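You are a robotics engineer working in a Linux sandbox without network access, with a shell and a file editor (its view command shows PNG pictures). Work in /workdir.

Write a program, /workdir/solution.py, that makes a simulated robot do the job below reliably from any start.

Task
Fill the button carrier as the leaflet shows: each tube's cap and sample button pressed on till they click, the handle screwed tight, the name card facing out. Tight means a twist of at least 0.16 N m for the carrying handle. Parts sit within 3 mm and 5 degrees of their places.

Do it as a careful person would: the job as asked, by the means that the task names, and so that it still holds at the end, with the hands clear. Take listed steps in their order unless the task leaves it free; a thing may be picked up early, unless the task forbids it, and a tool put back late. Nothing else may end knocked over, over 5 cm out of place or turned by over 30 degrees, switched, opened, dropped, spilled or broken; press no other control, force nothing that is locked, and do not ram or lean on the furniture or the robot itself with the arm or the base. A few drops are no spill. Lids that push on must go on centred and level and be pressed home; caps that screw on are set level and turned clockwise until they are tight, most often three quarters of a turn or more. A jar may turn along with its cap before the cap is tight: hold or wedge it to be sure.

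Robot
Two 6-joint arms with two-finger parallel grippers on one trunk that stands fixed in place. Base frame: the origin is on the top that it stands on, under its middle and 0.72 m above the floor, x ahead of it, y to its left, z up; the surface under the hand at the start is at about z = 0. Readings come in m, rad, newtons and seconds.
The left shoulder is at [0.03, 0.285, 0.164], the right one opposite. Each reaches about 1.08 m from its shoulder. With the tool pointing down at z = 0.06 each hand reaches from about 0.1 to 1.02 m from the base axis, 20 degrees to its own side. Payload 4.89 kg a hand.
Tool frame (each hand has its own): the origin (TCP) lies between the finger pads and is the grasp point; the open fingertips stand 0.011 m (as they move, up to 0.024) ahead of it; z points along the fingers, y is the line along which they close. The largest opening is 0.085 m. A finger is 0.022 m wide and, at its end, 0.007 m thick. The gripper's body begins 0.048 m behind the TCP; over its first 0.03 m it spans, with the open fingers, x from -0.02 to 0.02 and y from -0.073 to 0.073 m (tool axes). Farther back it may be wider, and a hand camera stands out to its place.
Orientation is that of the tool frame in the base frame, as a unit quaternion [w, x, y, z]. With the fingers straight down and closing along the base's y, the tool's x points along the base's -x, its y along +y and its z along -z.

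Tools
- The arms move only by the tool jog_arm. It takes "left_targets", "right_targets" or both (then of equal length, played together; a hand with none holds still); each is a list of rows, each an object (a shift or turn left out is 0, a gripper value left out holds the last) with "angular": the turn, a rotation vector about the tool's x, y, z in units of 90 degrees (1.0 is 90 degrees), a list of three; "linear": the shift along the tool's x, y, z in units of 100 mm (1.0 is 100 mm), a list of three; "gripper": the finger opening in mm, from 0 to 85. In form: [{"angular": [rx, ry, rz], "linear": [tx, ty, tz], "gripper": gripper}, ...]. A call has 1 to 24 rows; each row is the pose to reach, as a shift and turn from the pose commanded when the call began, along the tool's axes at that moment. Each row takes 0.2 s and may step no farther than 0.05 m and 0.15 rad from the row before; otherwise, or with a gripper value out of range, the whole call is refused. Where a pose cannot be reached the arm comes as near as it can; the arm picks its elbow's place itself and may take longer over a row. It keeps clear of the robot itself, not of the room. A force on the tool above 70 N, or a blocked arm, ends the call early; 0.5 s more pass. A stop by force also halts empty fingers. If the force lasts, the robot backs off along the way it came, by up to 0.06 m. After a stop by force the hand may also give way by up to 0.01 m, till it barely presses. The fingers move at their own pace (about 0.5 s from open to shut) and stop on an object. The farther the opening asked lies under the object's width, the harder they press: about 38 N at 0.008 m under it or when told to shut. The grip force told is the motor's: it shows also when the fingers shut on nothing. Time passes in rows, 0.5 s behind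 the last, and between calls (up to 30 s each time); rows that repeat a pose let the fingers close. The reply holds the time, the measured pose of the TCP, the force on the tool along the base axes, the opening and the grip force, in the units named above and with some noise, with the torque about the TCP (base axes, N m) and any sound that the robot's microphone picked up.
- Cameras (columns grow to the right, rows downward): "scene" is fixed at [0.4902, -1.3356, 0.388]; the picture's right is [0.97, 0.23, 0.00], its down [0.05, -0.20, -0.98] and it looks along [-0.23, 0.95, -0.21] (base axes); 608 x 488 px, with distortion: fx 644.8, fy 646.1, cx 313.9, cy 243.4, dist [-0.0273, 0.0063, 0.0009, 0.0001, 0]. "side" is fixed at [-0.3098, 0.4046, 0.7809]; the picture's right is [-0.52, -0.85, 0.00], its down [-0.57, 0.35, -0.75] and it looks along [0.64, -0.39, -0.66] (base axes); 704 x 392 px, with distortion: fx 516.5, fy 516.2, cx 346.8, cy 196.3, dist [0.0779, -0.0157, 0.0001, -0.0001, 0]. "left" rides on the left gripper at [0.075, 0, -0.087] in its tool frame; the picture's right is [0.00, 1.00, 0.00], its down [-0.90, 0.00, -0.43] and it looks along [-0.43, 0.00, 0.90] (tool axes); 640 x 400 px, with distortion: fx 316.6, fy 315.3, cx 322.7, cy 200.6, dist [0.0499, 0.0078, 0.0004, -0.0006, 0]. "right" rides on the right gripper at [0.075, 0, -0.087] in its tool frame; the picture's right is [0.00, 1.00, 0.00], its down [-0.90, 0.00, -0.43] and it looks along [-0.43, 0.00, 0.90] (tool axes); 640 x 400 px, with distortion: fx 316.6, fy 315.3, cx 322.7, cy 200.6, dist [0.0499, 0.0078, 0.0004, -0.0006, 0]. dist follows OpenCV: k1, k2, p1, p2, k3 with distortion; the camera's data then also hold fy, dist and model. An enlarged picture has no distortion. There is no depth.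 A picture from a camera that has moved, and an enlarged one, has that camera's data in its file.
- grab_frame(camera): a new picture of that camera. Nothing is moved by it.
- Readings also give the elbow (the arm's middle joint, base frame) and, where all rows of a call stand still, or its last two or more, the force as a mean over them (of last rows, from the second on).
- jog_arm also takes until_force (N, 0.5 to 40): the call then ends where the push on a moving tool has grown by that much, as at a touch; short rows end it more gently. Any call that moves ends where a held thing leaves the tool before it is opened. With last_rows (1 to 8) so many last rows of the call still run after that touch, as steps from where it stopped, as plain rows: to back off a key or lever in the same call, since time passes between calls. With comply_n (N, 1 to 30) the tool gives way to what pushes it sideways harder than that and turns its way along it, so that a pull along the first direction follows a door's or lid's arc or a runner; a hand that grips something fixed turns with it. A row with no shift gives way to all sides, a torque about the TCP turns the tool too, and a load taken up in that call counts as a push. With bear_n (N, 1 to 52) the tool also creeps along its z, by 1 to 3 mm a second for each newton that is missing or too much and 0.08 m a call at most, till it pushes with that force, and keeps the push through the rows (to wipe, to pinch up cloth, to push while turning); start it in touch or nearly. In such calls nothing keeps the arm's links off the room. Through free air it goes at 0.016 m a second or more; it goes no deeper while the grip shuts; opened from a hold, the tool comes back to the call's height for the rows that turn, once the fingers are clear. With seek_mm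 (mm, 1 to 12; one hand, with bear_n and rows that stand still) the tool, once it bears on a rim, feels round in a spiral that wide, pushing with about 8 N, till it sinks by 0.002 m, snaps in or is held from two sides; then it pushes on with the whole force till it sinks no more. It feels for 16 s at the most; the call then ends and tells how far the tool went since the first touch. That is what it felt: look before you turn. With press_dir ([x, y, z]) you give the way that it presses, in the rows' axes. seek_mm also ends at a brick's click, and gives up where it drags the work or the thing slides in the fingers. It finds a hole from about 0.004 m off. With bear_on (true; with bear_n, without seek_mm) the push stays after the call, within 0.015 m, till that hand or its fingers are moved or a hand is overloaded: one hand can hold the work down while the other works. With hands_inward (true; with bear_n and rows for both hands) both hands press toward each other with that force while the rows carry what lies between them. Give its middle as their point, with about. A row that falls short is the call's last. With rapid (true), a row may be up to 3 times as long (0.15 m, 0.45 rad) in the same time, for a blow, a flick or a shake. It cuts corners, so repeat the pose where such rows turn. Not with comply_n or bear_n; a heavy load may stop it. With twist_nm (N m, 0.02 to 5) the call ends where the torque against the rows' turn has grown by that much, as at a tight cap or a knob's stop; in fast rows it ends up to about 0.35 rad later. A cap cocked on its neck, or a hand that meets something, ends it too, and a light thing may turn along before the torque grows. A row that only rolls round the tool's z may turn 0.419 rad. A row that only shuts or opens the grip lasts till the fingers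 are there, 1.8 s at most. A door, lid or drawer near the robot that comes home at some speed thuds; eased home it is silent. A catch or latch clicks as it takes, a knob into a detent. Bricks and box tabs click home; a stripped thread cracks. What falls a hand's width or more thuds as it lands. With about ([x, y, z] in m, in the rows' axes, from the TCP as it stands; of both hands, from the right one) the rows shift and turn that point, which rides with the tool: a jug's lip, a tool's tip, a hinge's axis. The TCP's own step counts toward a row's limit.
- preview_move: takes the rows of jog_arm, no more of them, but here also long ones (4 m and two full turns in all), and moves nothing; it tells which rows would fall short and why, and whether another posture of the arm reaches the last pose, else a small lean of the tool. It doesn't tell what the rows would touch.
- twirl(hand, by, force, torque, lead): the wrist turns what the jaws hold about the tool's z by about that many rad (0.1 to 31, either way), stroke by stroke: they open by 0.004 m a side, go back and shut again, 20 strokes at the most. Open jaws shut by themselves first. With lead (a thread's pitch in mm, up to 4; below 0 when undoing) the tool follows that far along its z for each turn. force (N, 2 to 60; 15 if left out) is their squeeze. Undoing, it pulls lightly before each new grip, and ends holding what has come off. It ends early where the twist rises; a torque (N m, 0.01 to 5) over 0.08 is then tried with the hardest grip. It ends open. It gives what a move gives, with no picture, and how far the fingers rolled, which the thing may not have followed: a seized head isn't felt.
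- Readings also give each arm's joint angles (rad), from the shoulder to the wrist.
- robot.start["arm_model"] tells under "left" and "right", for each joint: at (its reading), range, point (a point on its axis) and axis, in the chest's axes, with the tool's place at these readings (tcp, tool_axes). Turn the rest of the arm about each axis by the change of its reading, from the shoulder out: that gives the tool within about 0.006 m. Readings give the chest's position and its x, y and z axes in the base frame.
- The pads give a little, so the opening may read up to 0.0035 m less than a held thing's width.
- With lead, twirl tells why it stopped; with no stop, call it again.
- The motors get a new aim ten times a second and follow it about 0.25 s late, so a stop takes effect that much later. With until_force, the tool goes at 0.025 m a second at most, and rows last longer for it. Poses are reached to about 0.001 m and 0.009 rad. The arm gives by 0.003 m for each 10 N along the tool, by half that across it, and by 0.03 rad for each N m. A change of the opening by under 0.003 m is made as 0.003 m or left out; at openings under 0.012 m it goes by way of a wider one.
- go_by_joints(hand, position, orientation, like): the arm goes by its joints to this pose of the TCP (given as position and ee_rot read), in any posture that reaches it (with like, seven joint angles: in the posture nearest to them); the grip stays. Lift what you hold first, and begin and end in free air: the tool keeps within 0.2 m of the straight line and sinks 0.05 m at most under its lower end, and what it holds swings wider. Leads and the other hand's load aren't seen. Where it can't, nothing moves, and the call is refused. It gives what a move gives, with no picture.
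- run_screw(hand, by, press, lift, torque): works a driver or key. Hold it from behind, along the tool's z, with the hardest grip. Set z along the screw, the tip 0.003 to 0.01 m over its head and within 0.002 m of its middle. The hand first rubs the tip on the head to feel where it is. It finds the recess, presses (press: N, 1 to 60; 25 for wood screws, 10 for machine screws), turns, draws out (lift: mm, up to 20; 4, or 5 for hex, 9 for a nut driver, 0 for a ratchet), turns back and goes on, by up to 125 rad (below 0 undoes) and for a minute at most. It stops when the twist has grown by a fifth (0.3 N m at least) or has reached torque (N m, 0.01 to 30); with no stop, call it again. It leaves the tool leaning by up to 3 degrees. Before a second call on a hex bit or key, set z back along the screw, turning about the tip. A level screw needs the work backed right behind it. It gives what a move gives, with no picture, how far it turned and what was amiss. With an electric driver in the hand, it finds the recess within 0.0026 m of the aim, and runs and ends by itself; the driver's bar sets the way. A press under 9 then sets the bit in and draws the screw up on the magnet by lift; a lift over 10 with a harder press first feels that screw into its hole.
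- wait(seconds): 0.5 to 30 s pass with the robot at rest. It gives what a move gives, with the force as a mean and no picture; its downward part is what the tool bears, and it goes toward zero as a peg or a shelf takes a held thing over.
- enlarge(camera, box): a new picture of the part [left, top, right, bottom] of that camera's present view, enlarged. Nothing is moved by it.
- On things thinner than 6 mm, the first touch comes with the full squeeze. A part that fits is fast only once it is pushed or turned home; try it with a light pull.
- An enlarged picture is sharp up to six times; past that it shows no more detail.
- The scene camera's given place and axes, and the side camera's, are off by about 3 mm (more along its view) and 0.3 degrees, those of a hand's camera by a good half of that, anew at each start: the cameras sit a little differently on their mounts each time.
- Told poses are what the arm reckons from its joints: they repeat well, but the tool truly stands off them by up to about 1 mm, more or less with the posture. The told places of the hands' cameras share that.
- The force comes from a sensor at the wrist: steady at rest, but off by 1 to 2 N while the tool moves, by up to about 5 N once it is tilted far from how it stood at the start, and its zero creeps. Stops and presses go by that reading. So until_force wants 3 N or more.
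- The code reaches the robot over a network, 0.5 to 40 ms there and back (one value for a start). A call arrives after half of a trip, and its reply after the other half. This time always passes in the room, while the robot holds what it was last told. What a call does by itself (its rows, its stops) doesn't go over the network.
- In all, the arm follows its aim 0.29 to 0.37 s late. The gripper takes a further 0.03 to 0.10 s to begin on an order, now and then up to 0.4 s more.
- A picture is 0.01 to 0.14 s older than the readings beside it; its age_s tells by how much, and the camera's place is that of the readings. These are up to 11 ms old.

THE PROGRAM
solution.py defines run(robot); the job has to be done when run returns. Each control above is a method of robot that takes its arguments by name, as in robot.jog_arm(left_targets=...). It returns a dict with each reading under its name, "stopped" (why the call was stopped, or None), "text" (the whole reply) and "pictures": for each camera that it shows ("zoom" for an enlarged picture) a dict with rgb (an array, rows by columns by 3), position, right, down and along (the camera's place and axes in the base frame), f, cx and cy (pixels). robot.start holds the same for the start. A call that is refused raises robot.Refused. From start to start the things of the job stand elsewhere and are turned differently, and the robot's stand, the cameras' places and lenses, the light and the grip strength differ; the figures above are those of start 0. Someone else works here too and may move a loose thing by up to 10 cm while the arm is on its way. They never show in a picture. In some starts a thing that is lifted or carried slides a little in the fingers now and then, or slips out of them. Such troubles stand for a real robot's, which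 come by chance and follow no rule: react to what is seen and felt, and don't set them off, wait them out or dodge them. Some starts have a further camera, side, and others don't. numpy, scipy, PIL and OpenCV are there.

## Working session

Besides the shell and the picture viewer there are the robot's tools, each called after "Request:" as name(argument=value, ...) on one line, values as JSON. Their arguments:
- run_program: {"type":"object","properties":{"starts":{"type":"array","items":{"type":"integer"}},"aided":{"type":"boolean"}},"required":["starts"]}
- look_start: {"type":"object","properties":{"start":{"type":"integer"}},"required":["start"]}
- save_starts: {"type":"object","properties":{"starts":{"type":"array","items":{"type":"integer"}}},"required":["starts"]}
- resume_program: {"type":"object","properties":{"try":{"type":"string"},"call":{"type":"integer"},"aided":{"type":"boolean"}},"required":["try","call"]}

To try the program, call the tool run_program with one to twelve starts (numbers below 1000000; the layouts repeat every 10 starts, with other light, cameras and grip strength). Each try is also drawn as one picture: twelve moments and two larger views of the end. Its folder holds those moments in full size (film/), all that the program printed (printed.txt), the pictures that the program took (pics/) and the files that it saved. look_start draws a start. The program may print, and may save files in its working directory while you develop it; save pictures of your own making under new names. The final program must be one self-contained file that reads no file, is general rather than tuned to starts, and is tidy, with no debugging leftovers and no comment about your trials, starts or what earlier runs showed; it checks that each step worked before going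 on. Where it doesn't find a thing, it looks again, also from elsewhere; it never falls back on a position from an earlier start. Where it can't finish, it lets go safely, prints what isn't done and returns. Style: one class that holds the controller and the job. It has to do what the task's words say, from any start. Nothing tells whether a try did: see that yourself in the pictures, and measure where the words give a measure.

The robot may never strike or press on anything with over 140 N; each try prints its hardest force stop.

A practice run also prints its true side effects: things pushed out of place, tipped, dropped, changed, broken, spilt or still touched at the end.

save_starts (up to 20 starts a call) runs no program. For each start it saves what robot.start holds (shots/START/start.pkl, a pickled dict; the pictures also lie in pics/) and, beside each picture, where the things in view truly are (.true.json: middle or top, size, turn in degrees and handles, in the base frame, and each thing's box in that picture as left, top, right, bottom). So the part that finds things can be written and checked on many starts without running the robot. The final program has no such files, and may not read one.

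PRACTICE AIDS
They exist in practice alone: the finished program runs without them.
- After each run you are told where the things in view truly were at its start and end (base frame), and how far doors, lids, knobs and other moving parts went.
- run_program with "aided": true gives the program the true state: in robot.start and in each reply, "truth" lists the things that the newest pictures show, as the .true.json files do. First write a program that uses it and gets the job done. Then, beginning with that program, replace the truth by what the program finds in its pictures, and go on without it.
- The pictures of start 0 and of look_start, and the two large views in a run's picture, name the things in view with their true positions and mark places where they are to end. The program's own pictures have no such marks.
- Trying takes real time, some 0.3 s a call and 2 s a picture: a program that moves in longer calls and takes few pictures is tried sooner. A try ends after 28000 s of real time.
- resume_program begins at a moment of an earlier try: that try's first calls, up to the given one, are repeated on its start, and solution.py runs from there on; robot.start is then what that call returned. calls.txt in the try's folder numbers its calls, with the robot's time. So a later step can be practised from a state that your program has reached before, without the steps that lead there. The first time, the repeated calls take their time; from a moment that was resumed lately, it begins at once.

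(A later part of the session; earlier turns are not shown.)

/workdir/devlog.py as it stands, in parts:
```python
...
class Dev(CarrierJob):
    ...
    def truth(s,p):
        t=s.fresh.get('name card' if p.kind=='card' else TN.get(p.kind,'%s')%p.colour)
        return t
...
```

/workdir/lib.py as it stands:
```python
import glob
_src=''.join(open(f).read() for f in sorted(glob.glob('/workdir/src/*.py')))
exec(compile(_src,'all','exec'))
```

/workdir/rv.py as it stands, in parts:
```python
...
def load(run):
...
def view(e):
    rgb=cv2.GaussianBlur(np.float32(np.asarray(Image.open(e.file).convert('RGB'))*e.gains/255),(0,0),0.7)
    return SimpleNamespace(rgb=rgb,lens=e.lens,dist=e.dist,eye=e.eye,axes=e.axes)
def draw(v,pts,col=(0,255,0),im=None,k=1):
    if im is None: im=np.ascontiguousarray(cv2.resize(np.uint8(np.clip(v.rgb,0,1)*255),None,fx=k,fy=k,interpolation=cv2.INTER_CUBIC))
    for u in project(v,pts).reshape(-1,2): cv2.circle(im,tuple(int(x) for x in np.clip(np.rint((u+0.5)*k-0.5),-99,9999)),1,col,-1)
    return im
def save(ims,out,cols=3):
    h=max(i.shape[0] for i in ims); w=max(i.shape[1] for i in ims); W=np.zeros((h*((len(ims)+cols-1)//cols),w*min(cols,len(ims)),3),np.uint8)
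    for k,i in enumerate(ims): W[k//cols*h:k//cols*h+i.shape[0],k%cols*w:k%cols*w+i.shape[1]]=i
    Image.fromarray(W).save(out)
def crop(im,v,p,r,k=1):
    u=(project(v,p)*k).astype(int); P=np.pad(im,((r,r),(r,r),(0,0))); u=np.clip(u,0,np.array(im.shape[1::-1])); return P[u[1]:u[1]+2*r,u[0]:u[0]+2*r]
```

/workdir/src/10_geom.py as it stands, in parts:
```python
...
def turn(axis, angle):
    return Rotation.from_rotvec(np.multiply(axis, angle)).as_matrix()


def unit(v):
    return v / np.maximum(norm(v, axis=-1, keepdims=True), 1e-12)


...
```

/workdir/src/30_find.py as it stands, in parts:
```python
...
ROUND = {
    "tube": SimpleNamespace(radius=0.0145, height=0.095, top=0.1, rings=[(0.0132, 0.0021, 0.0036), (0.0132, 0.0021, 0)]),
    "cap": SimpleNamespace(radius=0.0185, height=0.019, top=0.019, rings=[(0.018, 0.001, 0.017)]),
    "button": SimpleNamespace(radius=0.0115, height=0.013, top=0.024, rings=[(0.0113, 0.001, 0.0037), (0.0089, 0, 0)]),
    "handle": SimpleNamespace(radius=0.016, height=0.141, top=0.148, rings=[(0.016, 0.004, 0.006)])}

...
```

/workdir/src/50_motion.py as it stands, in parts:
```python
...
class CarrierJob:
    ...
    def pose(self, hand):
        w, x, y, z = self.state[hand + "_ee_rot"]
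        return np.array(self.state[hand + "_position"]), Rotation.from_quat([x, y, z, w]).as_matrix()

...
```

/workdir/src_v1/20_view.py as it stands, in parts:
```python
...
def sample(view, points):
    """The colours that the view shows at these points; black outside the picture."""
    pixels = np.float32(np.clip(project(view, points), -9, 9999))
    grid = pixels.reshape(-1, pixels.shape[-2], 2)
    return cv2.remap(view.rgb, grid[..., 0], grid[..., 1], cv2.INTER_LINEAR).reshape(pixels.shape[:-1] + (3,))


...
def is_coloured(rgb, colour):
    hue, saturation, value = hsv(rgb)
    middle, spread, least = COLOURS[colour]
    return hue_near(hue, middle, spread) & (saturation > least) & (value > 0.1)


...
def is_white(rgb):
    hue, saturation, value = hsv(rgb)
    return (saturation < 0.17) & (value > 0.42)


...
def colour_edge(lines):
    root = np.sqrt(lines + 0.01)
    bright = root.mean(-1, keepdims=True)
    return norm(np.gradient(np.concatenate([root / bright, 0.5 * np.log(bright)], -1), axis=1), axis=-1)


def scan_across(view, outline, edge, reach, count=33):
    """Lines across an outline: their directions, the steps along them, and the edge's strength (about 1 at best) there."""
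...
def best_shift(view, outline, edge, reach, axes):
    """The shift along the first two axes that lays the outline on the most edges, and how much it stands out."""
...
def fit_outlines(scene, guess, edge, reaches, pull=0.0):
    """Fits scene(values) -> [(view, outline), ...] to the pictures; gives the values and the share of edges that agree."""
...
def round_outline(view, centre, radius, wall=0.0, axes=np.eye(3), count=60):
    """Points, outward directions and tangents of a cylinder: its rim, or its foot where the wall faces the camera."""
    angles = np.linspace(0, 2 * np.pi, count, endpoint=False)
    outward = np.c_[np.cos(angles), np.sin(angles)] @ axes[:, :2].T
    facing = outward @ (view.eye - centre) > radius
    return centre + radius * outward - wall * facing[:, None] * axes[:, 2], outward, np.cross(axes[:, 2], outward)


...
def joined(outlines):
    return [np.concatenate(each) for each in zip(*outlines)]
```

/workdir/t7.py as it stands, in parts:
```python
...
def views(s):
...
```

Request:
run_program(starts=[30,31,34], aided=true)

```text
start 30: the program ran to its end; ended at 147 s after 85 calls; force stops 0; side effects: none; picture: runs/028_start30/film.png
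truly, at the start (base frame, m): pink button tube middle [0.281, 0.287, 0.053], turned -105.0 degrees; yellow button tube middle [0.33, 0.203, 0.053], turned -105.0 degrees; teal button tube middle [0.263, 0.221, 0.053], turned -105.0 degrees; blue button tube middle [0.366, 0.334, 0.053], turned -105.0 degrees; purple button tube middle [0.299, 0.353, 0.053], turned -105.0 degrees; orange button tube middle [0.348, 0.269, 0.053], turned -105.0 degrees; name card middle [0.099, 0.274, 0.033], turned -98.0 degrees; pink cap middle [0.224, -0.29, 0.01], turned 165.0 degrees; pink sample button middle [0.302, -0.297, 0.018], turned -177.0 degrees; yellow cap middle [0.168, -0.373, 0.01], turned -160.0 degrees; yellow sample button middle [0.307, -0.396, 0.018], turned -177.0 degrees; teal cap middle [0.232, -0.169, 0.01], turned -173.0 degrees; teal sample button middle [0.299, -0.247, 0.018], turned -177.0 degrees; blue cap middle [0.092, -0.276, 0.01], turned 170.0 degrees; blue sample button middle [0.31, -0.446, 0.018], turned -177.0 degrees; purple cap middle [0.238, -0.352, 0.01], turned -180.0 degrees
truly, at the end (base frame, m): pink button tube middle [0.281, 0.287, 0.053], turned -105.0 degrees; yellow button tube middle [0.33, 0.203, 0.053], turned -105.0 degrees; teal button tube middle [0.263, 0.221, 0.053], turned -105.0 degrees; blue button tube middle [0.366, 0.334, 0.053], turned -105.0 degrees; purple button tube middle [0.299, 0.353, 0.053], turned -105.0 degrees; orange button tube middle [0.348, 0.269, 0.053], turned -105.0 degrees; name card middle [0.099, 0.274, 0.033], turned -98.0 degrees; pink cap middle [0.224, -0.29, 0.01], turned 165.0 degrees; pink sample button middle [0.28, 0.021, -0.008], turned -145.0 degrees; yellow cap middle [0.168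, -0.373, 0.01], turned -160.0 degrees; yellow sample button middle [0.408, -0.039, 0.006], turned -129.0 degrees; teal cap middle [0.232, -0.169, 0.01], turned -173.0 degrees; teal sample button middle [0.369, 0.034, -0.009], turned -146.0 degrees; blue cap middle [0.092, -0.276, 0.01], turned 170.0 degrees; blue sample button middle [0.136, -0.127, -0.011], turned -133.0 degrees; purple cap middle [0.238, -0.352, 0.01], turned -180.0 degrees
[53|31] DROP t 12 0.5 0 [(360.0 -38.0 8.0) 12] -> [[(360.0 -42.0 -10.0) 0] [(354.0 -44.0 -12.0) 0] [(350.0 -47.0 -10.0) 0]]
[94|51] DROP t 30 0.5 0 [(406.0 -39.0 8.0) 30] -> [[(408.0 -39.0 6.0) 32] [(408.0 -39.0 6.0) 32] [(408.0 -39.0 6.0) 32]]
[121|68] DROP t 0 4 0.05 [(359.0 30.0 11.0) 0] -> [[(354.0 30.0 -9.0) 0] [(348.0 29.0 -11.0) 0] [(343.0 28.0 -9.0) 0]]
[147|85] DROP t 0 4 0.11 [(410.0 29.0 12.0) 0] -> [[(381.0 36.0 -9.0) 0] [(375.0 36.0 -11.0) 0] [(369.0 34.0 -9.0) 0]]

start 31: the program ran to its end; ended at 131 s after 80 calls; force stops 0; side effects: tubes teal button does not stay where it was left; picture: runs/028_start31/film.png
truly, at the start (base frame, m): pink button tube middle [0.266, 0.218, 0.053], turned -81.0 degrees; yellow button tube middle [0.346, 0.162, 0.053], turned -81.0 degrees; teal button tube middle [0.277, 0.15, 0.053], turned -81.0 degrees; blue button tube middle [0.324, 0.296, 0.053], turned -81.0 degrees; purple button tube middle [0.255, 0.285, 0.053], turned -81.0 degrees; orange button tube middle [0.335, 0.229, 0.053], turned -81.0 degrees; name card middle [0.04, 0.277, 0.033], turned -75.0 degrees; pink cap middle [0.216, -0.307, 0.01], turned 176.0 degrees; pink sample button middle [0.3, -0.306, 0.018], turned 176.0 degrees; yellow cap middle [0.075, -0.297, 0.01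], turned -160.0 degrees; yellow sample button middle [0.293, -0.406, 0.018], turned 176.0 degrees; teal cap middle [0.219, -0.229, 0.01], turned -179.0 degrees; teal sample button middle [0.303, -0.256, 0.018], turned 176.0 degrees; blue cap middle [0.08, -0.195, 0.01], turned 154.0 degrees; blue sample button middle [0.29, -0.456, 0.018], turned 176.0 degrees; purple cap middle [0.21, -0.413, 0.01], turned 153.0 degrees
truly, at the end (base frame, m): pink button tube middle [0.266, 0.218, 0.053], turned -81.0 degrees; yellow button tube middle [0.346, 0.162, 0.053], turned -81.0 degrees; teal button tube middle [0.277, 0.15, 0.053], turned -81.0 degrees; blue button tube middle [0.324, 0.296, 0.053], turned -81.0 degrees; purple button tube middle [0.255, 0.285, 0.053], turned -81.0 degrees; orange button tube middle [0.335, 0.229, 0.053], turned -81.0 degrees; name card middle [0.04, 0.277, 0.033], turned -75.0 degrees; pink cap middle [0.216, -0.307, 0.01], turned 176.0 degrees; pink sample button middle [0.205, 0.025, 0.036], turned -169.0 degrees; yellow cap middle [0.075, -0.297, 0.01], turned -160.0 degrees; yellow sample button middle [0.2, -0.054, 0.036], turned 138.0 degrees; teal cap middle [0.219, -0.229, 0.01], turned -179.0 degrees; teal sample button middle [0.209, 0.108, -0.008], turned -151.0 degrees; blue cap middle [0.08, -0.195, 0.01], turned 154.0 degrees; blue sample button middle [0.217, -0.087, 0.036], turned -140.0 degrees; purple cap middle [0.21, -0.413, 0.01], turned 153.0 degrees
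[49|29] DROP c 30 8 0 [(211.0 -91.0 44.0) 30] -> [[(217.0 -87.0 36.0) 32] [(217.0 -87.0 36.0) 32] [(217.0 -87.0 36.0) 32]]
[84|48] DROP c 45 20 0 [(210.0 -50.0 57.0) 45] -> [[(200.0 -54.0 36.0) 32] [(200.0 -54.0 36.0) 32] [(200.0 -54.0 36.0) 32]]
[108|64] DROP c 60 4 0 [(210.0 11.0 43.0) 60] -> [[(206.0 27.0 36.0) 32] [(206.0 27.0 36.0) 32] [(206.0 27.0 36.0) 32]]
[126|75]     heard thud
[131|80] DROP c 0 90 0 [(210.0 46.0 126.0) 0] -> [[(218.0 107.0 -7.0) 0] [(213.0 108.0 -8.0) 4] [(209.0 108.0 -6.0) 0]]

start 34: the program ran to its end; ended at 144 s after 82 calls; force stops 0; side effects: tubes yellow button does not stay where it was left; tubes blue button does not stay where it was left; picture: runs/028_start34/film.png
truly, at the start (base frame, m): pink button tube middle [0.31, 0.264, 0.053], turned -101.0 degrees; yellow button tube middle [0.366, 0.184, 0.053], turned -101.0 degrees; teal button tube middle [0.297, 0.197, 0.053], turned -101.0 degrees; blue button tube middle [0.392, 0.317, 0.053], turned -101.0 degrees; purple button tube middle [0.323, 0.331, 0.053], turned -101.0 degrees; orange button tube middle [0.379, 0.25, 0.053], turned -101.0 degrees; name card middle [-0.025, 0.281, 0.033], turned -93.0 degrees; pink cap middle [0.167, -0.208, 0.01], turned -175.0 degrees; pink sample button middle [0.263, -0.166, 0.018], turned 175.0 degrees; yellow cap middle [0.055, -0.281, 0.01], turned 166.0 degrees; yellow sample button middle [0.255, -0.266, 0.018], turned 175.0 degrees; teal cap middle [0.162, -0.099, 0.01], turned 170.0 degrees; teal sample button middle [0.267, -0.116, 0.018], turned 175.0 degrees; blue cap middle [0.067, -0.205, 0.01], turned -179.0 degrees; blue sample button middle [0.251, -0.316, 0.018], turned 175.0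 degrees; purple cap middle [0.141, -0.301, 0.01], turned -158.0 degrees
truly, at the end (base frame, m): pink button tube middle [0.31, 0.264, 0.053], turned -101.0 degrees; yellow button tube middle [0.366, 0.184, 0.053], turned -101.0 degrees; teal button tube middle [0.297, 0.197, 0.053], turned -101.0 degrees; blue button tube middle [0.392, 0.317, 0.053], turned -101.0 degrees; purple button tube middle [0.323, 0.331, 0.053], turned -101.0 degrees; orange button tube middle [0.379, 0.25, 0.053], turned -101.0 degrees; name card middle [-0.025, 0.281, 0.033], turned -93.0 degrees; pink cap middle [0.167, -0.208, 0.01], turned -175.0 degrees; pink sample button middle [0.339, -0.057, 0.012], turned 173.0 degrees; yellow cap middle [0.055, -0.281, 0.01], turned 166.0 degrees; yellow sample button middle [0.305, 0.064, -0.011], turned 162.0 degrees; teal cap middle [0.162, -0.099, 0.01], turned 170.0 degrees; teal sample button middle [0.401, 0.035, 0.007], turned -172.0 degrees; blue cap middle [0.067, -0.205, 0.01], turned -179.0 degrees; blue sample button middle [0.142, -0.029, -0.009], turned -155.0 degrees; purple cap middle [0.141, -0.301, 0.01], turned -158.0 degrees
[20|11]    card (-25.5 258.0 58.0) 23.01
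[55|30] DROP t 0 60 0 [(360.0 -40.0 67.0) 0] -> [[(364.0 -35.0 -9.0) 0] [(358.0 -35.0 -12.0) 0] [(352.0 -35.0 -9.0) 0]]
[81|42]     heard thud
[86|47] DROP t 0 110 0 [(410.0 -40.0 117.0) 0] -> [[(410.0 -37.0 -11.0) 0] [(406.0 -33.0 -9.0) 0] [(402.0 -30.0 -12.0) 0]]
[115|64] DROP t 60 25 0 [(355.0 28.0 33.0) 60] -> [[(329.0 -56.0 12.0) 90] [(339.0 -57.0 12.0) 90] [(339.0 -57.0 12.0) 90]]
[144|82] DROP t 0 15 0.05 [(410.0 30.0 21.0) 0] -> [[(401.0 35.0 7.0) 0] [(401.0 35.0 7.0) 0] [(401.0 35.0 7.0) 0]]
```

```bash
cd /workdir && cat > t34.py <<'EOF'
from rv import *
ims=[]
for run in ('026_start43','026_start45','026_start46','026_start47','025_start41','025_start49'):
    L=[e for e in load(run) if e.why=='check_hold' and e.held[0]=='card']
    for e in L[:1]:
        v=view(e); top,ax=e.held[1:]
        pts=np.array([top+ax@[0,y,z] for y in (-0.042,0.042) for z in (0,-0.05)])
        ims.append(draw(v,pts,(255,0,0))); print(run,(pts-e.pose[0])@e.pose[1]*1e3)
save(ims[:12],'v/a.png',3)
EOF
python3 t34.py
```

```text
026_start43 [[  7.7   0.2  11.4]
 [  7.7   0.3  61.4]
 [-76.3  -0.2  11.3]
 [-76.3  -0.1  61.3]]
026_start45 [[76.3  0.2 10.6]
 [76.4  0.3 60.6]
 [-7.7 -0.2 10.7]
 [-7.6 -0.2 60.7]]
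026_start46 [[78.3 -0.1  7. ]
 [80.8 -0.3 57. ]
 [-5.6  0.1 11.3]
 [-3.1 -0.1 61.2]]
026_start47 [[76.   0.  11.2]
 [75.9  0.1 61.2]
 [-8.  -0.  11.1]
 [-8.1  0.1 61.1]]
025_start41 [[  7.6  -0.   11.2]
 [  7.7   0.1  61.2]
 [-76.4   0.   11.3]
 [-76.3   0.1  61.3]]
025_start49 [[  7.8  -0.1  11.8]
 [  7.9   0.2  61.8]
 [-76.2   0.1  12. ]
 [-76.1   0.4  62. ]]
```

View /workdir/v/a.png

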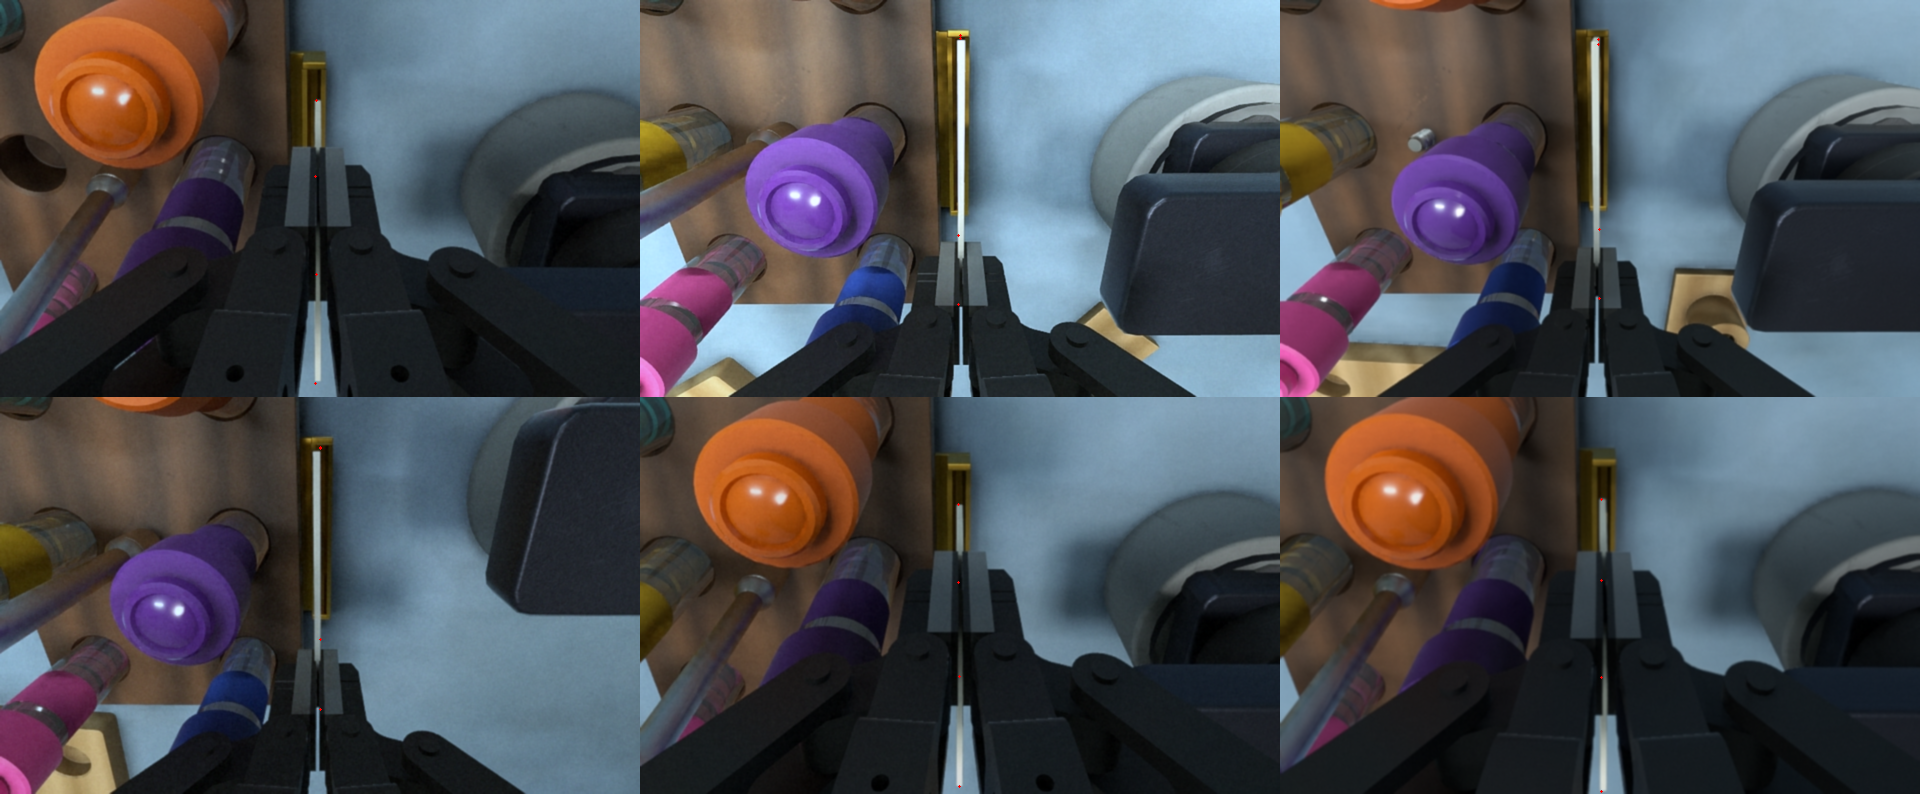

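```bash
cd /workdir && cat > t36.py <<'EOF'
from rv import *
TN={'tube':'%s button tube','cap':'%s cap','button':'%s sample button'}
H={'tube':0.0475,'cap':0.0093,'button':0.0063}
rows=[]
for d in sorted(glob.glob('runs/02[2-6]*')):
    run=os.path.basename(d)
    if not os.path.exists(d+'/views.pkl'): continue
    for e in load(run):
        if e.why!='check_hold' or e.held[0] in('card',): continue
        name,top,ax=e.held; k=name.split()[-1]; t=e.truth.get(TN[k]%name.split()[0]) if k in TN else None
        off=None if not t else (np.array(t['centre'])-(top-H[k]*ax[:,2]))*1e3
        rows.append((run,e,k,off,t and t['tilt']))
        if t and (norm(off)>2.2 or t['tilt']>2): print(run,e.n,name,off,'tool x',off@e.pose[1][:,0],'tilt',t['tilt'],'tooltilt',round(np.degrees(np.arcsin(e.pose[1][2,0]))))
pickle.dump(rows,open('holds.pkl','wb')); print(len(rows))
EOF
python3 t36.py; grep -n -A22 "FIT blue cap" runs/026_start44/log.txt | cut -c1-200
```

```text
025_start40 81 purple tube [-0.7  1.  -3.4] tool x 1.0864824727270461 tilt 0 tooltilt 0
025_start40 126 pink cap [-4.5 -2.8 11.6] tool x 5.217642852396013 tilt 157 tooltilt 0
025_start40 157 pink cap [-5.  -2.5 11.4] tool x 5.554768387065519 tilt 159 tooltilt 0
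025_start44 20 pink tube [ 0.5  0.  -2.5] tool x -0.4195397709713602 tilt 0 tooltilt 0
026_start40 82 purple tube [ -0.7   0.2 -12.5] tool x 0.6472872504463937 tilt 0 tooltilt 0
026_start44 180 blue cap [1.  0.6 4.9] tool x -1.1306514843201612 tilt 0 tooltilt 0
026_start45 100 orange tube [ 0.  -0.2 -2.7] tool x 0.15739520890650568 tilt 0 tooltilt 0
026_start46 66 blue tube [-0.5 -0.5 -2.5] tool x 0.17973856448563855 tilt 0 tooltilt 0
230
114:[331|170] FIT blue cap
115-[331|170]   plan left cost 0.5945 tilt 0 (0.0 0.0 6.9) 0.2
116-[333|171]     fingers 53 53.7 0
117-[336|173]   spot (-0.8 2.1 0.0) [1 4.908] [truth-exp (1.0 -0.8 0.3) tilt 0 yaw -179]
118-[341|176]     fingers 30 36 17.9
119-[355|180]   hold 0.0357 17.3 moved (-4.0 0.4 0.0) dr 0.8985 [0.8667 4.788] [truth-exp (1.0 0.6 4.9) tilt 0 yaw -150]
120-[355|181]   seat (117.0 143.3 110.0) (-0.5 -0.5 0.0) [0.85 3.879]
121-[360|183]   lower 6.38 (-0.1 -0.4 6.4) (0.80 -0.80 -0.10) True
122-[364|186]   lower 5.126 (1.1 -0.6 5.1) (700.0 -300.0 -500.0) True
123-[365|187]     fingers 53 53.1 0.1
124-[369|190]   seated (-1.1 -0.3 1.0) [0.7333 4.513] [truth-exp (-0.4 -2.4 4.3) tilt 19 yaw -151]
125-[370|191]     fingers 0 0 18.8
126-[375|194] TROUBLE the blue cap doesn't click [left (117.0 143.4 175.4) 0.0357]
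127-[375|194]   width 0 18.4
128-[375|195]   truth [(116.0 141.0 106.0) 17]
129-[379|197]     fingers 85 84.9 0.1
130-[382|199]   truth [(116.0 141.0 106.0) 17]
131-[396|206] FIT purple cap
132-[396|206]   plan left cost 1.453 tilt -12 (-3.2 0.0 7.6) 0.7
133-[399|207]     fingers 53 52.8 0
134-[406|210]   spot (0.5 1.0 0.0) [0.9833 5.2] [truth-exp (0.2 -0.1 0.3) tilt 0 yaw -158]
135-[411|213]     fingers 30 36.9 17.7
136-[424|216]   hold 0.0369 18 moved (-0.4 0.4 0.1) dr -0.2016 [0.95 4.946] [truth-exp (0.1 0.2 0.3) tilt 0 yaw 127]
```

```bash
cd /workdir && cat > t37.py <<'EOF'
from rv import *
import sys
rows=pickle.load(open('holds.pkl','rb'))
def round_outlines(view,kind,top,axes):
    return joined([round_outline(view, top - depth*axes[:,2], radius, wall, axes) for radius, depth, wall in ROUND[kind].rings])
def fit_held(view,kind,top,axes,tool,pull):
    side=np.cross(tool[:,1],axes[:,2])
    def pose(v): return top+v[0]*side+v[1]*axes[:,2]+v[2]*tool[:,1], turn(tool[:,1],v[3]/0.03)@axes
    def scene(v): return [(view,round_outlines(view,kind,*pose(v)))]
    best=[]
    for dz in np.arange(-0.016,0.0081,0.002):
        ac,steps,st=scan_across(view,scene([0,dz,0,0])[0][1],colour_edge,0.0015)
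        best.append((0,dz))
        v,share=fit_outlines(scene,[0,dz,0,0],colour_edge,(0.0015,),pull=pull)
        best[-1]=(share,v)
    v=max(best,key=lambda b:b[0])[1]
    v,share=fit_outlines(scene,v,colour_edge,(0.0012,0.0012),pull=pull)
    return v,share
import time
out={}
t=time.time()
for run,e,k,off,tilt in rows[::int(sys.argv[1])]+[r for r in rows if r[3] is not None and norm(r[3])>2.2]:
    v,share=fit_held(view(e),k,*e.held[1:],e.pose[1],[0.1,0,0.1,0.3])
    big=off is not None and norm(off)>2.2
    if big or abs(v[1])>0.0025 or share<0.6: print(run,e.n,k,v*1e3,round(share,2),off)
    if not big: out.setdefault(k,[]).append(np.r_[v*1e3,share])
print(time.time()-t)
np.set_printoptions(precision=2)
for k,a in out.items(): print(k,len(a),np.median(a,0),np.std(a,0))
EOF
python3 t37.py 3
```

```text
022_start31 314 button [ 1.6 -3.5  0.4 -0.5] 0.71 [0.  0.2 0.2]
022_start34 351 button [ 1.8 -3.1 -0.1 -0.6] 0.74 None
025_start40 81 tube [-0.9 -1.5  0.5  2.1] 0.88 [-0.7  1.  -3.4]
025_start40 157 cap [-1.8 11.9 -0.  10.5] 0.95 [-5.  -2.5 11.4]
025_start41 294 button [ 1.1 -2.7  0.   0.3] 0.85 [ 0.2 -0.   0.5]
025_start41 356 button [ 1.6 -2.9  0.4  0.2] 0.82 None
025_start44 20 tube [-0.3 -2.   0.5  1.1] 0.87 [ 0.5  0.  -2.5]
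026_start40 348 button [ 2.2 -2.6 -0.1 -0.2] 0.71 None
026_start44 296 button [ 1.4 -2.6 -0.1  0.5] 0.84 [ 0.1  0.  -0.2]
026_start44 359 handle [ 2.7 -3.   0.5  2.3] 0.92 None
026_start45 100 tube [-0.4 -2.4  1.  -0.2] 0.88 [ 0.  -0.2 -2.7]
025_start40 81 tube [-0.9 -1.5  0.5  2.1] 0.88 [-0.7  1.  -3.4]
025_start40 126 cap [-1.7 11.6 -0.2 11.5] 0.98 [-4.5 -2.8 11.6]
025_start40 157 cap [-1.8 11.9 -0.  10.5] 0.95 [-5.  -2.5 11.4]
025_start44 20 tube [-0.3 -2.   0.5  1.1] 0.87 [ 0.5  0.  -2.5]
026_start40 82 tube [ -1.2 -11.3  -0.2   1.2] 0.87 [ -0.7   0.2 -12.5]
026_start44 180 cap [ 0.4  3.7  0.4 -1.5] 0.97 [1.  0.6 4.9]
026_start45 100 tube [-0.4 -2.4  1.  -0.2] 0.88 [ 0.  -0.2 -2.7]
026_start46 66 tube [ 0.2 -2.8  0.5  0. ] 0.81 [-0.5 -0.5 -2.5]
14.928167819976807
tube 30 [ 0.09 -0.35  0.27 -0.14  0.83] [0.78 1.   0.37 0.72 0.04]
cap 21 [-0.13 -0.5   0.32 -1.14  0.95] [0.58 0.51 0.29 0.32 0.03]
button 18 [ 1.19 -2.24 -0.03  0.31  0.81] [0.72 0.95 0.34 1.81 0.06]
handle 4 [ 2.   -0.96  0.5   0.65  0.64] [1.18 1.57 0.04 0.87 0.13]
```

```bash
cd /workdir && cat > t38.py <<'EOF'
from rv import *
rows=pickle.load(open('holds.pkl','rb'))
ims=[]
B=[r for r in rows if r[2]=='button']
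for run,e,k,off,tilt in B[::13][:4]+[r for r in rows if r[2]=='handle'][::4][:2]:
    v=view(e); top,ax=e.held[1:]
    pts=np.vstack([round_outline(v,top-d*ax[:,2],r,w,ax)[0] for r,d,w in ROUND[k].rings])
    v.rgb=v.rgb**0.7
    ims.append(crop(draw(v,pts,(0,255,0),k=2),v,top-0.004*ax[:,2],250,2))
for run in ('026_start45','028_start31'):
    for e in [e for e in load(run) if e.why=='_fit' and e.box][:2]:
        v=view(e); ims.append(crop(draw(v,np.zeros((1,3))+9,k=3),v,np.array([.175,.148,.007]),250,3))
save(ims,'v/a.png',4)
EOF
python3 t38.py
```

```text
(no output)
```

View /workdir/v/a.png

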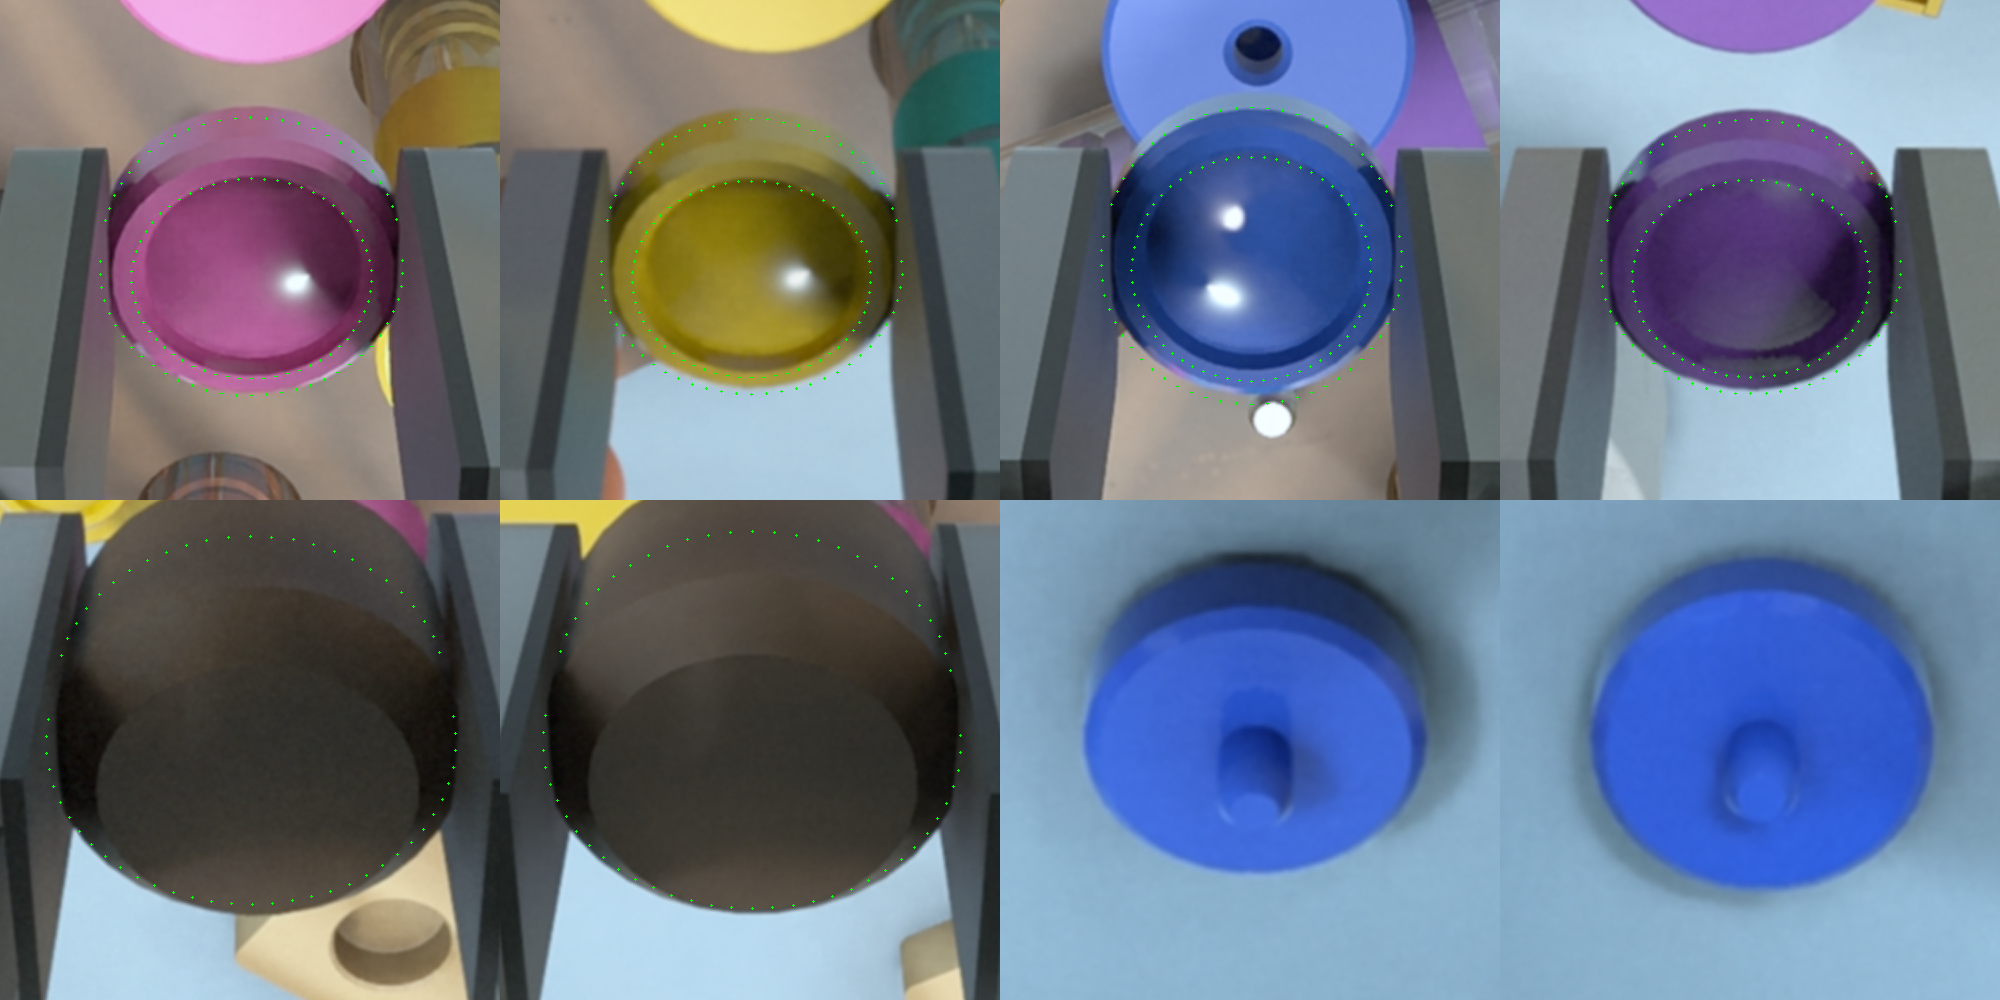

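```bash
cd /workdir && cat > t39.py <<'EOF'
from rv import *
import sys
rows=pickle.load(open('holds.pkl','rb'))
np.set_printoptions(precision=2)
def calib(kind,rings,free,step=1):
    R=[r for r in rows if r[2]==kind and (r[3] is None or norm(r[3])<1.5)][::step]
    out=[]
    for run,e,k,off,tilt in R:
        v=view(e); top,ax=e.held[1:]; tool=e.pose[1]; side=np.cross(tool[:,1],ax[:,2])
        def scene(p):
            rr=np.array(rings,float).ravel(); rr[free]+=p[2:]
            t=top+p[0]*side+p[1]*tool[:,1]
            return [(v,joined([round_outline(v,t-d*ax[:,2],r,w,ax) for r,d,w in rr.reshape(-1,3)]))]
        p=np.zeros(2+len(free)); p[:2]=best_shift(*scene(p)[0],colour_edge,0.003,np.c_[side,tool[:,1],Z])[0]@np.c_[side,tool[:,1]]
        p,share=fit_outlines(scene,p,colour_edge,(0.0015,0.001,0.0008),pull=0.03)
        out.append(np.r_[p*1e3,share,np.degrees(np.arcsin(tool[2,0]))])
    out=np.array(out); print(kind,len(out),'\n med',np.median(out,0),'\n sd ',1.48*np.median(np.abs(out-np.median(out,0)),0))
    rr=np.array(rings,float).ravel(); rr[free]+=np.median(out,0)[2:2+len(free)]/1e3; print(rr.reshape(-1,3)*1e3)
calib('button',[(0.011,0.0012,0.005),(0.008,0,0)],[0,2,3,4],2)
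calib('cap',[(0.018,0.001,0.017),(0.004,0,0)],[0,2,3,4],3)
calib('handle',[(0.016,0.004,0.012),(0.0123,0,0)],[0,2,3,4])
calib('tube',[(0.0132, 0.0021, 0.0036), (0.0132, 0.0021, 0)],[0,2,3,4],4)
EOF
python3 t39.py
```

```text
button 26 
 med [-0.29 -0.01 -0.12  0.14  0.68  0.13  0.93  0.02] 
 sd  [0.85 0.29 0.19 1.32 0.18 0.62 0.05 0.18]
[[10.88  1.2   5.14]
 [ 8.68  0.13  0.  ]]
cap 22 
 med [ 0.15  0.08 -0.28  1.22 -0.17  0.01  0.93  0.06] 
 sd  [0.41 0.34 0.13 0.54 0.04 0.35 0.06 0.22]
[[17.72  1.   18.22]
 [ 3.83  0.01  0.  ]]
handle 9 
 med [ 0.55  0.41 -0.02  4.98 -0.01  0.07  0.83  0.02] 
 sd  [0.55 0.13 0.08 0.42 0.14 0.09 0.02 0.25]
[[15.98  4.   16.98]
 [12.29  0.07  0.  ]]
tube 23 
 med [-0.05  0.06 -0.11  0.32 -0.46 -0.53  0.93 -0.03] 
 sd  [0.2  0.31 0.1  0.18 0.22 0.17 0.06 0.36]
[[13.09  2.1   3.92]
 [12.74  1.57  0.  ]]
```

```bash
cd /workdir && python3 - <<'EOF'
import re
s=open('src/30_find.py').read()
s=s.replace('rings=[(0.0132, 0.0021, 0.0036), (0.0132, 0.0021, 0)]','rings=[(0.0131, 0.0021, 0.0039), (0.0128, 0.0016, 0)]')
s=s.replace('rings=[(0.018, 0.001, 0.017)]','rings=[(0.0178, 0.001, 0.018), (0.0038, 0, 0)]')
s=s.replace('rings=[(0.0113, 0.001, 0.0037), (0.0089, 0, 0)]','rings=[(0.0109, 0.0012, 0.0051), (0.0087, 0, 0)]')
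s=s.replace('rings=[(0.016, 0.004, 0.006)]','rings=[(0.016, 0.004, 0.017), (0.0123, 0, 0)]')
open('src/30_find.py','w').write(s)
EOF
cat > t37.py <<'EOF'
from rv import *
import sys
rows=pickle.load(open('holds.pkl','rb'))
def round_outlines(view,kind,top,axes):
    return joined([round_outline(view, top - depth*axes[:,2], radius, wall, axes) for radius, depth, wall in ROUND[kind].rings])
def fit_held(view,kind,top,axes,across,pull):
    side=np.cross(across,Z)
    def pose(v): return top+v[0]*side+v[1]*Z+v[2]*across, turn(across,v[3]/0.03)@axes
    def scene(v): return [(view,round_outlines(view,kind,*pose(v)))]
    v,_=max((fit_outlines(scene,[0,dz,0,0],colour_edge,(0.0015,0.001),pull=pull) for dz in np.arange(-0.015,0.0061,0.003)),key=lambda f:f[1])
    return fit_outlines(scene,[0,v[1],0,0],colour_edge,(0.0015,0.001),pull=pull)
import time
for pull in ([0.5,0,0.1,0.5],[2,0,0.1,2]):
  out={}
  t=time.time(); print(pull)
  for run,e,k,off,tilt in rows[::int(sys.argv[1])]+[r for r in rows if r[2]=='handle' or r[3] is not None and norm(r[3])>2.2]:
    if tilt and tilt>90: continue
    v,share=fit_held(view(e),k,*e.held[1:],e.pose[1][:,1],pull)
    big=off is not None and norm(off)>2.2
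    if big or abs(v[1])>0.002 or share<0.6: print(run,e.n,k,v*1e3,round(share,2),off)
    if not big: out.setdefault(k,[]).append(np.r_[v*1e3,share])
  print(time.time()-t)
  np.set_printoptions(precision=2)
  for k,a in out.items(): print(k,len(a),np.median(a,0),np.std(a,0))
EOF
python3 t37.py 2
```

```text
[0.5, 0, 0.1, 0.5]
022_start34 93 tube [-1.5  2.1  0.2  1.2] 0.92 [-0.9  0.5  0.5]
025_start40 81 tube [-2.3  0.5  0.2 -1.1] 0.76 [-0.7  1.  -3.4]
025_start41 50 tube [-2.9  3.6 -0.  -3.1] 0.55 [ 0.1 -0.1  0.2]
025_start42 63 tube [1.  2.  0.  2.8] 0.59 [ 0.7 -0.9  0.3]
025_start44 20 tube [-0.4 -1.9  0.3  1.2] 0.93 [ 0.5  0.  -2.5]
025_start44 77 tube [-2.7  3.8  0.1 -2.9] 0.62 [0.1 0.  0.6]
025_start47 78 tube [-1.6  2.1  0.8  1.4] 0.96 [-0.5  0.7 -0.5]
025_start49 80 tube [-4.6  6.3 -0.1 -0.1] 0.61 [-0.9  0.3  0.1]
025_start49 244 button [-1.3  2.1 -0.8 -0.1] 0.65 [0.8 0.1 0.7]
026_start40 328 button [ 0.5 -2.3  0.1 -0.1] 0.91 [-0.2  0.7  0.1]
026_start44 77 tube [-3.1  4.5  0.3 -0.6] 0.6 [ 0.8 -0.4  0.1]
026_start45 100 tube [-0.9 -1.7  0.9  0.2] 0.88 [ 0.  -0.2 -2.7]
026_start45 286 button [ 1.4 -4.1 -0.1  3.2] 0.76 [-0.1  0.6  0.5]
026_start46 66 tube [-0.5 -1.8  0.6  0.7] 0.95 [-0.5 -0.5 -2.5]
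025_start40 81 tube [-2.3  0.5  0.2 -1.1] 0.76 [-0.7  1.  -3.4]
025_start44 20 tube [-0.4 -1.9  0.3  1.2] 0.93 [ 0.5  0.  -2.5]
026_start40 82 tube [ -1.7 -10.9  -0.1   1. ] 0.88 [ -0.7   0.2 -12.5]
026_start44 180 cap [0.9 4.3 0.3 0.1] 0.83 [1.  0.6 4.9]
026_start45 100 tube [-0.9 -1.7  0.9  0.2] 0.88 [ 0.  -0.2 -2.7]
026_start46 66 tube [-0.5 -1.8  0.6  0.7] 0.95 [-0.5 -0.5 -2.5]
28.56245493888855
tube 45 [-0.53  0.71  0.13  0.64  0.93] [1.01 1.3  0.35 0.91 0.11]
cap 33 [ 0.31 -0.01  0.2   0.21  0.88] [0.48 0.41 0.3  0.42 0.07]
button 26 [-0.61  0.9   0.04 -0.08  0.86] [0.68 1.28 0.38 0.69 0.06]
handle 15 [ 0.54 -0.08  0.47  0.14  0.82] [0.51 0.56 0.33 0.06 0.02]
[2, 0, 0.1, 2]
022_start34 93 tube [-1.42  2.03  0.25  1.18] 0.92 [-0.87  0.45  0.5 ]
025_start40 81 tube [-2.67  0.92  0.17 -0.71] 0.74 [-0.66  1.02 -3.4 ]
025_start44 20 tube [-0.06 -2.43  0.28  0.91] 0.9 [ 0.49  0.01 -2.5 ]
025_start44 77 tube [-2.18  2.46  0.3   1.71] 0.84 [0.08 0.04 0.6 ]
025_start47 78 tube [-1.65  2.11  0.8   1.4 ] 0.96 [-0.45  0.71 -0.5 ]
025_start49 80 tube [-0.01  2.5  -0.04  0.04] 0.44 [-0.9   0.33  0.1 ]
025_start49 244 button [-1.36  2.19 -0.8  -0.01] 0.64 [0.75 0.15 0.7 ]
026_start44 77 tube [-4.42  6.25 -0.03 -0.01] 0.52 [ 0.8  -0.41  0.1 ]
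026_start45 100 tube [-0.72 -1.91  0.93  0.03] 0.87 [ 0.02 -0.18 -2.7 ]
026_start46 66 tube [-0.47 -1.87  0.64  0.64] 0.94 [-0.53 -0.52 -2.5 ]
025_start40 81 tube [-2.67  0.92  0.17 -0.71] 0.74 [-0.66  1.02 -3.4 ]
025_start44 20 tube [-0.06 -2.43  0.28  0.91] 0.9 [ 0.49  0.01 -2.5 ]
026_start40 82 tube [ -1.62 -10.98  -0.07   0.92] 0.88 [ -0.72   0.21 -12.5 ]
026_start44 180 cap [0.88 4.26 0.33 0.02] 0.83 [1.01 0.56 4.9 ]
026_start45 100 tube [-0.72 -1.91  0.93  0.03] 0.87 [ 0.02 -0.18 -2.7 ]
026_start46 66 tube [-0.47 -1.87  0.64  0.64] 0.94 [-0.53 -0.52 -2.5 ]
27.297926425933838
tube 45 [-0.05  0.32  0.13  0.39  0.93] [0.82 1.16 0.35 0.45 0.1 ]
cap 33 [0.24 0.07 0.2  0.09 0.88] [0.46 0.41 0.3  0.31 0.08]
button 26 [-0.64  1.02  0.05 -0.01  0.86] [0.61 0.93 0.38 0.21 0.06]
handle 15 [ 0.5  -0.09  0.47  0.04  0.82] [0.51 0.56 0.33 0.03 0.02]
```

```bash
cd /workdir && cat > t37.py <<'EOF'
from rv import *
import sys
rows=pickle.load(open('holds.pkl','rb'))
def round_outlines(view,kind,top,axes):
    return joined([round_outline(view, top - depth*axes[:,2], radius, wall, axes) for radius, depth, wall in ROUND[kind].rings])
def find_slide(view,kind,top,axes,across,gap,s0,lam):
    points,_,tangent=round_outlines(view,kind,top,axes)
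    grid=np.array(list(itertools.product(np.arange(-8,9)*0.00025,np.arange(-3,4)*0.0003,np.arange(-32,13)*0.0005)))
    pairs=points[:,None]+unit(np.cross(points-view.eye,tangent))[:,None]*[[-gap],[gap]]
    rgb=sample(view,pairs.reshape(-1,3)+(grid@[np.cross(across,Z),across,Z])[:,None])
    strength=colour_edge(rgb.reshape(-1,2,3))[:,0].reshape(len(grid),-1)
    score=(strength/(strength+s0)).mean(1)
    b=(score-lam*(grid[:,0]/0.001)**2).argmax()
    return grid[b],score[b]/np.median(score)
import time
V=[(r,view(r[1])) for r in rows[::int(sys.argv[1])]+[r for r in rows if r[2]=='handle' or r[3] is not None and norm(r[3])>2.2]]
R0={k:list(ROUND[k].rings) for k in ROUND}
for gap,s0,lam,extra in ((0.0003,0.1,0.02,0),(0.0003,0.1,0.02,1)):
  for k in ROUND: ROUND[k].rings=R0[k]+extra*{'tube':[(0.0145,0,0)],'button':[(0.008,0.001,0)]}.get(k,[])
  out={}
  t=time.time(); print(gap,s0,lam,extra)
  for (run,e,k,off,tilt),vw in V:
    if tilt and tilt>90: continue
    v,share=find_slide(vw,k,*e.held[1:],e.pose[1][:,1],gap,s0,lam)
    big=off is not None and norm(off)>2.2
    if big or abs(v[2])>0.002: print(run,e.n,k,v*1e3,round(share,2),off,round(np.degrees(np.arcsin(e.pose[1][2,0]))))
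    if not big: out.setdefault(k,[]).append(np.r_[v*1e3,share])
  print(time.time()-t)
  np.set_printoptions(precision=2)
  for k,a in out.items(): print(k,len(a),np.median(a,0),np.std(a,0),np.min(a,0)[3])
EOF
python3 t37.py 2
```

```text
0.0003 0.1 0.02 0
022_start34 309 button [0.  0.  2.5] 2.21 [0.3 1.3 0.7] 0
025_start40 81 tube [ 0.2  0.  -3.5] 2.29 [-0.7  1.  -3.4] 0
025_start44 20 tube [ 0.2  0.3 -3. ] 2.21 [ 0.5  0.  -2.5] 0
026_start45 100 tube [-0.5  0.9 -2. ] 2.6 [ 0.  -0.2 -2.7] 0
026_start46 66 tube [ 0.   0.6 -2.5] 2.23 [-0.5 -0.5 -2.5] 0
025_start40 81 tube [ 0.2  0.  -3.5] 2.29 [-0.7  1.  -3.4] 0
025_start44 20 tube [ 0.2  0.3 -3. ] 2.21 [ 0.5  0.  -2.5] 0
026_start40 82 tube [ -0.8   0.  -12.5] 2.7 [ -0.7   0.2 -12.5] 0
026_start44 180 cap [0.8 0.3 4.5] 3.26 [1.  0.6 4.9] 0
026_start45 100 tube [-0.5  0.9 -2. ] 2.6 [ 0.  -0.2 -2.7] 0
026_start46 66 tube [ 0.   0.6 -2.5] 2.23 [-0.5 -0.5 -2.5] 0
19.25434160232544
tube 45 [0.   0.   0.   2.19] [0.31 0.33 0.52 0.2 ] 1.9168740510940552
cap 33 [0.   0.3  0.5  3.91] [0.34 0.3  0.41 0.52] 2.851804733276367
button 26 [-0.5   0.    0.5   2.24] [0.34 0.39 0.71 0.23] 1.7008250951766968
handle 15 [0.5  0.6  0.   2.54] [0.31 0.35 0.54 0.29] 2.266702890396118
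0.0003 0.1 0.02 1
025_start40 81 tube [ 0.25  0.   -3.5 ] 1.71 [-0.66  1.02 -3.4 ] 0
025_start44 20 tube [ 0.25  0.3  -3.  ] 1.68 [ 0.49  0.01 -2.5 ] 0
026_start45 100 tube [-0.5  0.9 -2. ] 1.91 [ 0.02 -0.18 -2.7 ] 0
026_start46 66 tube [ 0.   0.6 -2.5] 1.67 [-0.53 -0.52 -2.5 ] 0
025_start40 81 tube [ 0.25  0.   -3.5 ] 1.71 [-0.66  1.02 -3.4 ] 0
025_start44 20 tube [ 0.25  0.3  -3.  ] 1.68 [ 0.49  0.01 -2.5 ] 0
026_start40 82 tube [ -0.25   0.   -13.  ] 2.07 [ -0.72   0.21 -12.5 ] 0
026_start44 180 cap [0.75 0.3  4.5 ] 3.26 [1.01 0.56 4.9 ] 0
026_start45 100 tube [-0.5  0.9 -2. ] 1.91 [ 0.02 -0.18 -2.7 ] 0
026_start46 66 tube [ 0.   0.6 -2.5] 1.67 [-0.53 -0.52 -2.5 ] 0
25.09167718887329
tube 45 [0.   0.   0.   1.76] [0.31 0.35 0.5  0.13] 1.5684301853179932
cap 33 [0.   0.3  0.5  3.91] [0.34 0.3  0.41 0.52] 2.851804733276367
button 26 [-0.5   0.    0.5   2.02] [0.27 0.39 0.51 0.19] 1.6541343927383423
handle 15 [0.5  0.6  0.   2.54] [0.31 0.35 0.54 0.29] 2.266702890396118
```

```bash
cd /workdir && cat > t35.py <<'EOF'
from rv import *
ims=[]
for run in ('026_start40','026_start45','026_start47'):
    L=[e for e in load(run) if e.why=='_fit']
    print(run,[(e.n,e.now,bool(e.box)) for e in L])
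L=[e for e in load('026_start40') if e.why=='_fit']
for e in L[1:5]:
    v=view(e); im=draw(v,np.zeros((1,3))+9); ims.append(im)
    m=is_coloured(v.rgb,'purple'); ims.append(np.uint8(np.dstack([m,is_white(v.rgb),is_coloured(v.rgb,'yellow')|is_coloured(v.rgb,'orange')])*255))
save(ims[:20],'v/b.png',2)
EOF
python3 t35.py
```

```text
026_start40 [(112, 'purple tube', False), (116, 'purple tube', False), (118, 'purple tube', True), (120, 'purple tube', True), (124, 'purple tube', True), (293, 'yellow button', False), (297, 'yellow button', False), (403, 'card', False), (408, 'card', False), (412, 'card', True), (415, 'card', True), (418, 'card', True)]
026_start45 [(331, 'blue button', False), (335, 'blue button', False), (337, 'blue button', True), (339, 'blue button', True), (343, 'blue button', True)]
026_start47 [(367, 'orange button', False), (371, 'orange button', False), (373, 'orange button', True), (377, 'orange button', True), (380, 'orange button', True), (400, 'handle', False), (404, 'handle', False), (406, 'handle', True), (409, 'handle', True), (413, 'handle', True), (455, 'card', False), (459, 'card', False), (462, 'card', True), (465, 'card', True), (468, 'card', True)]
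```

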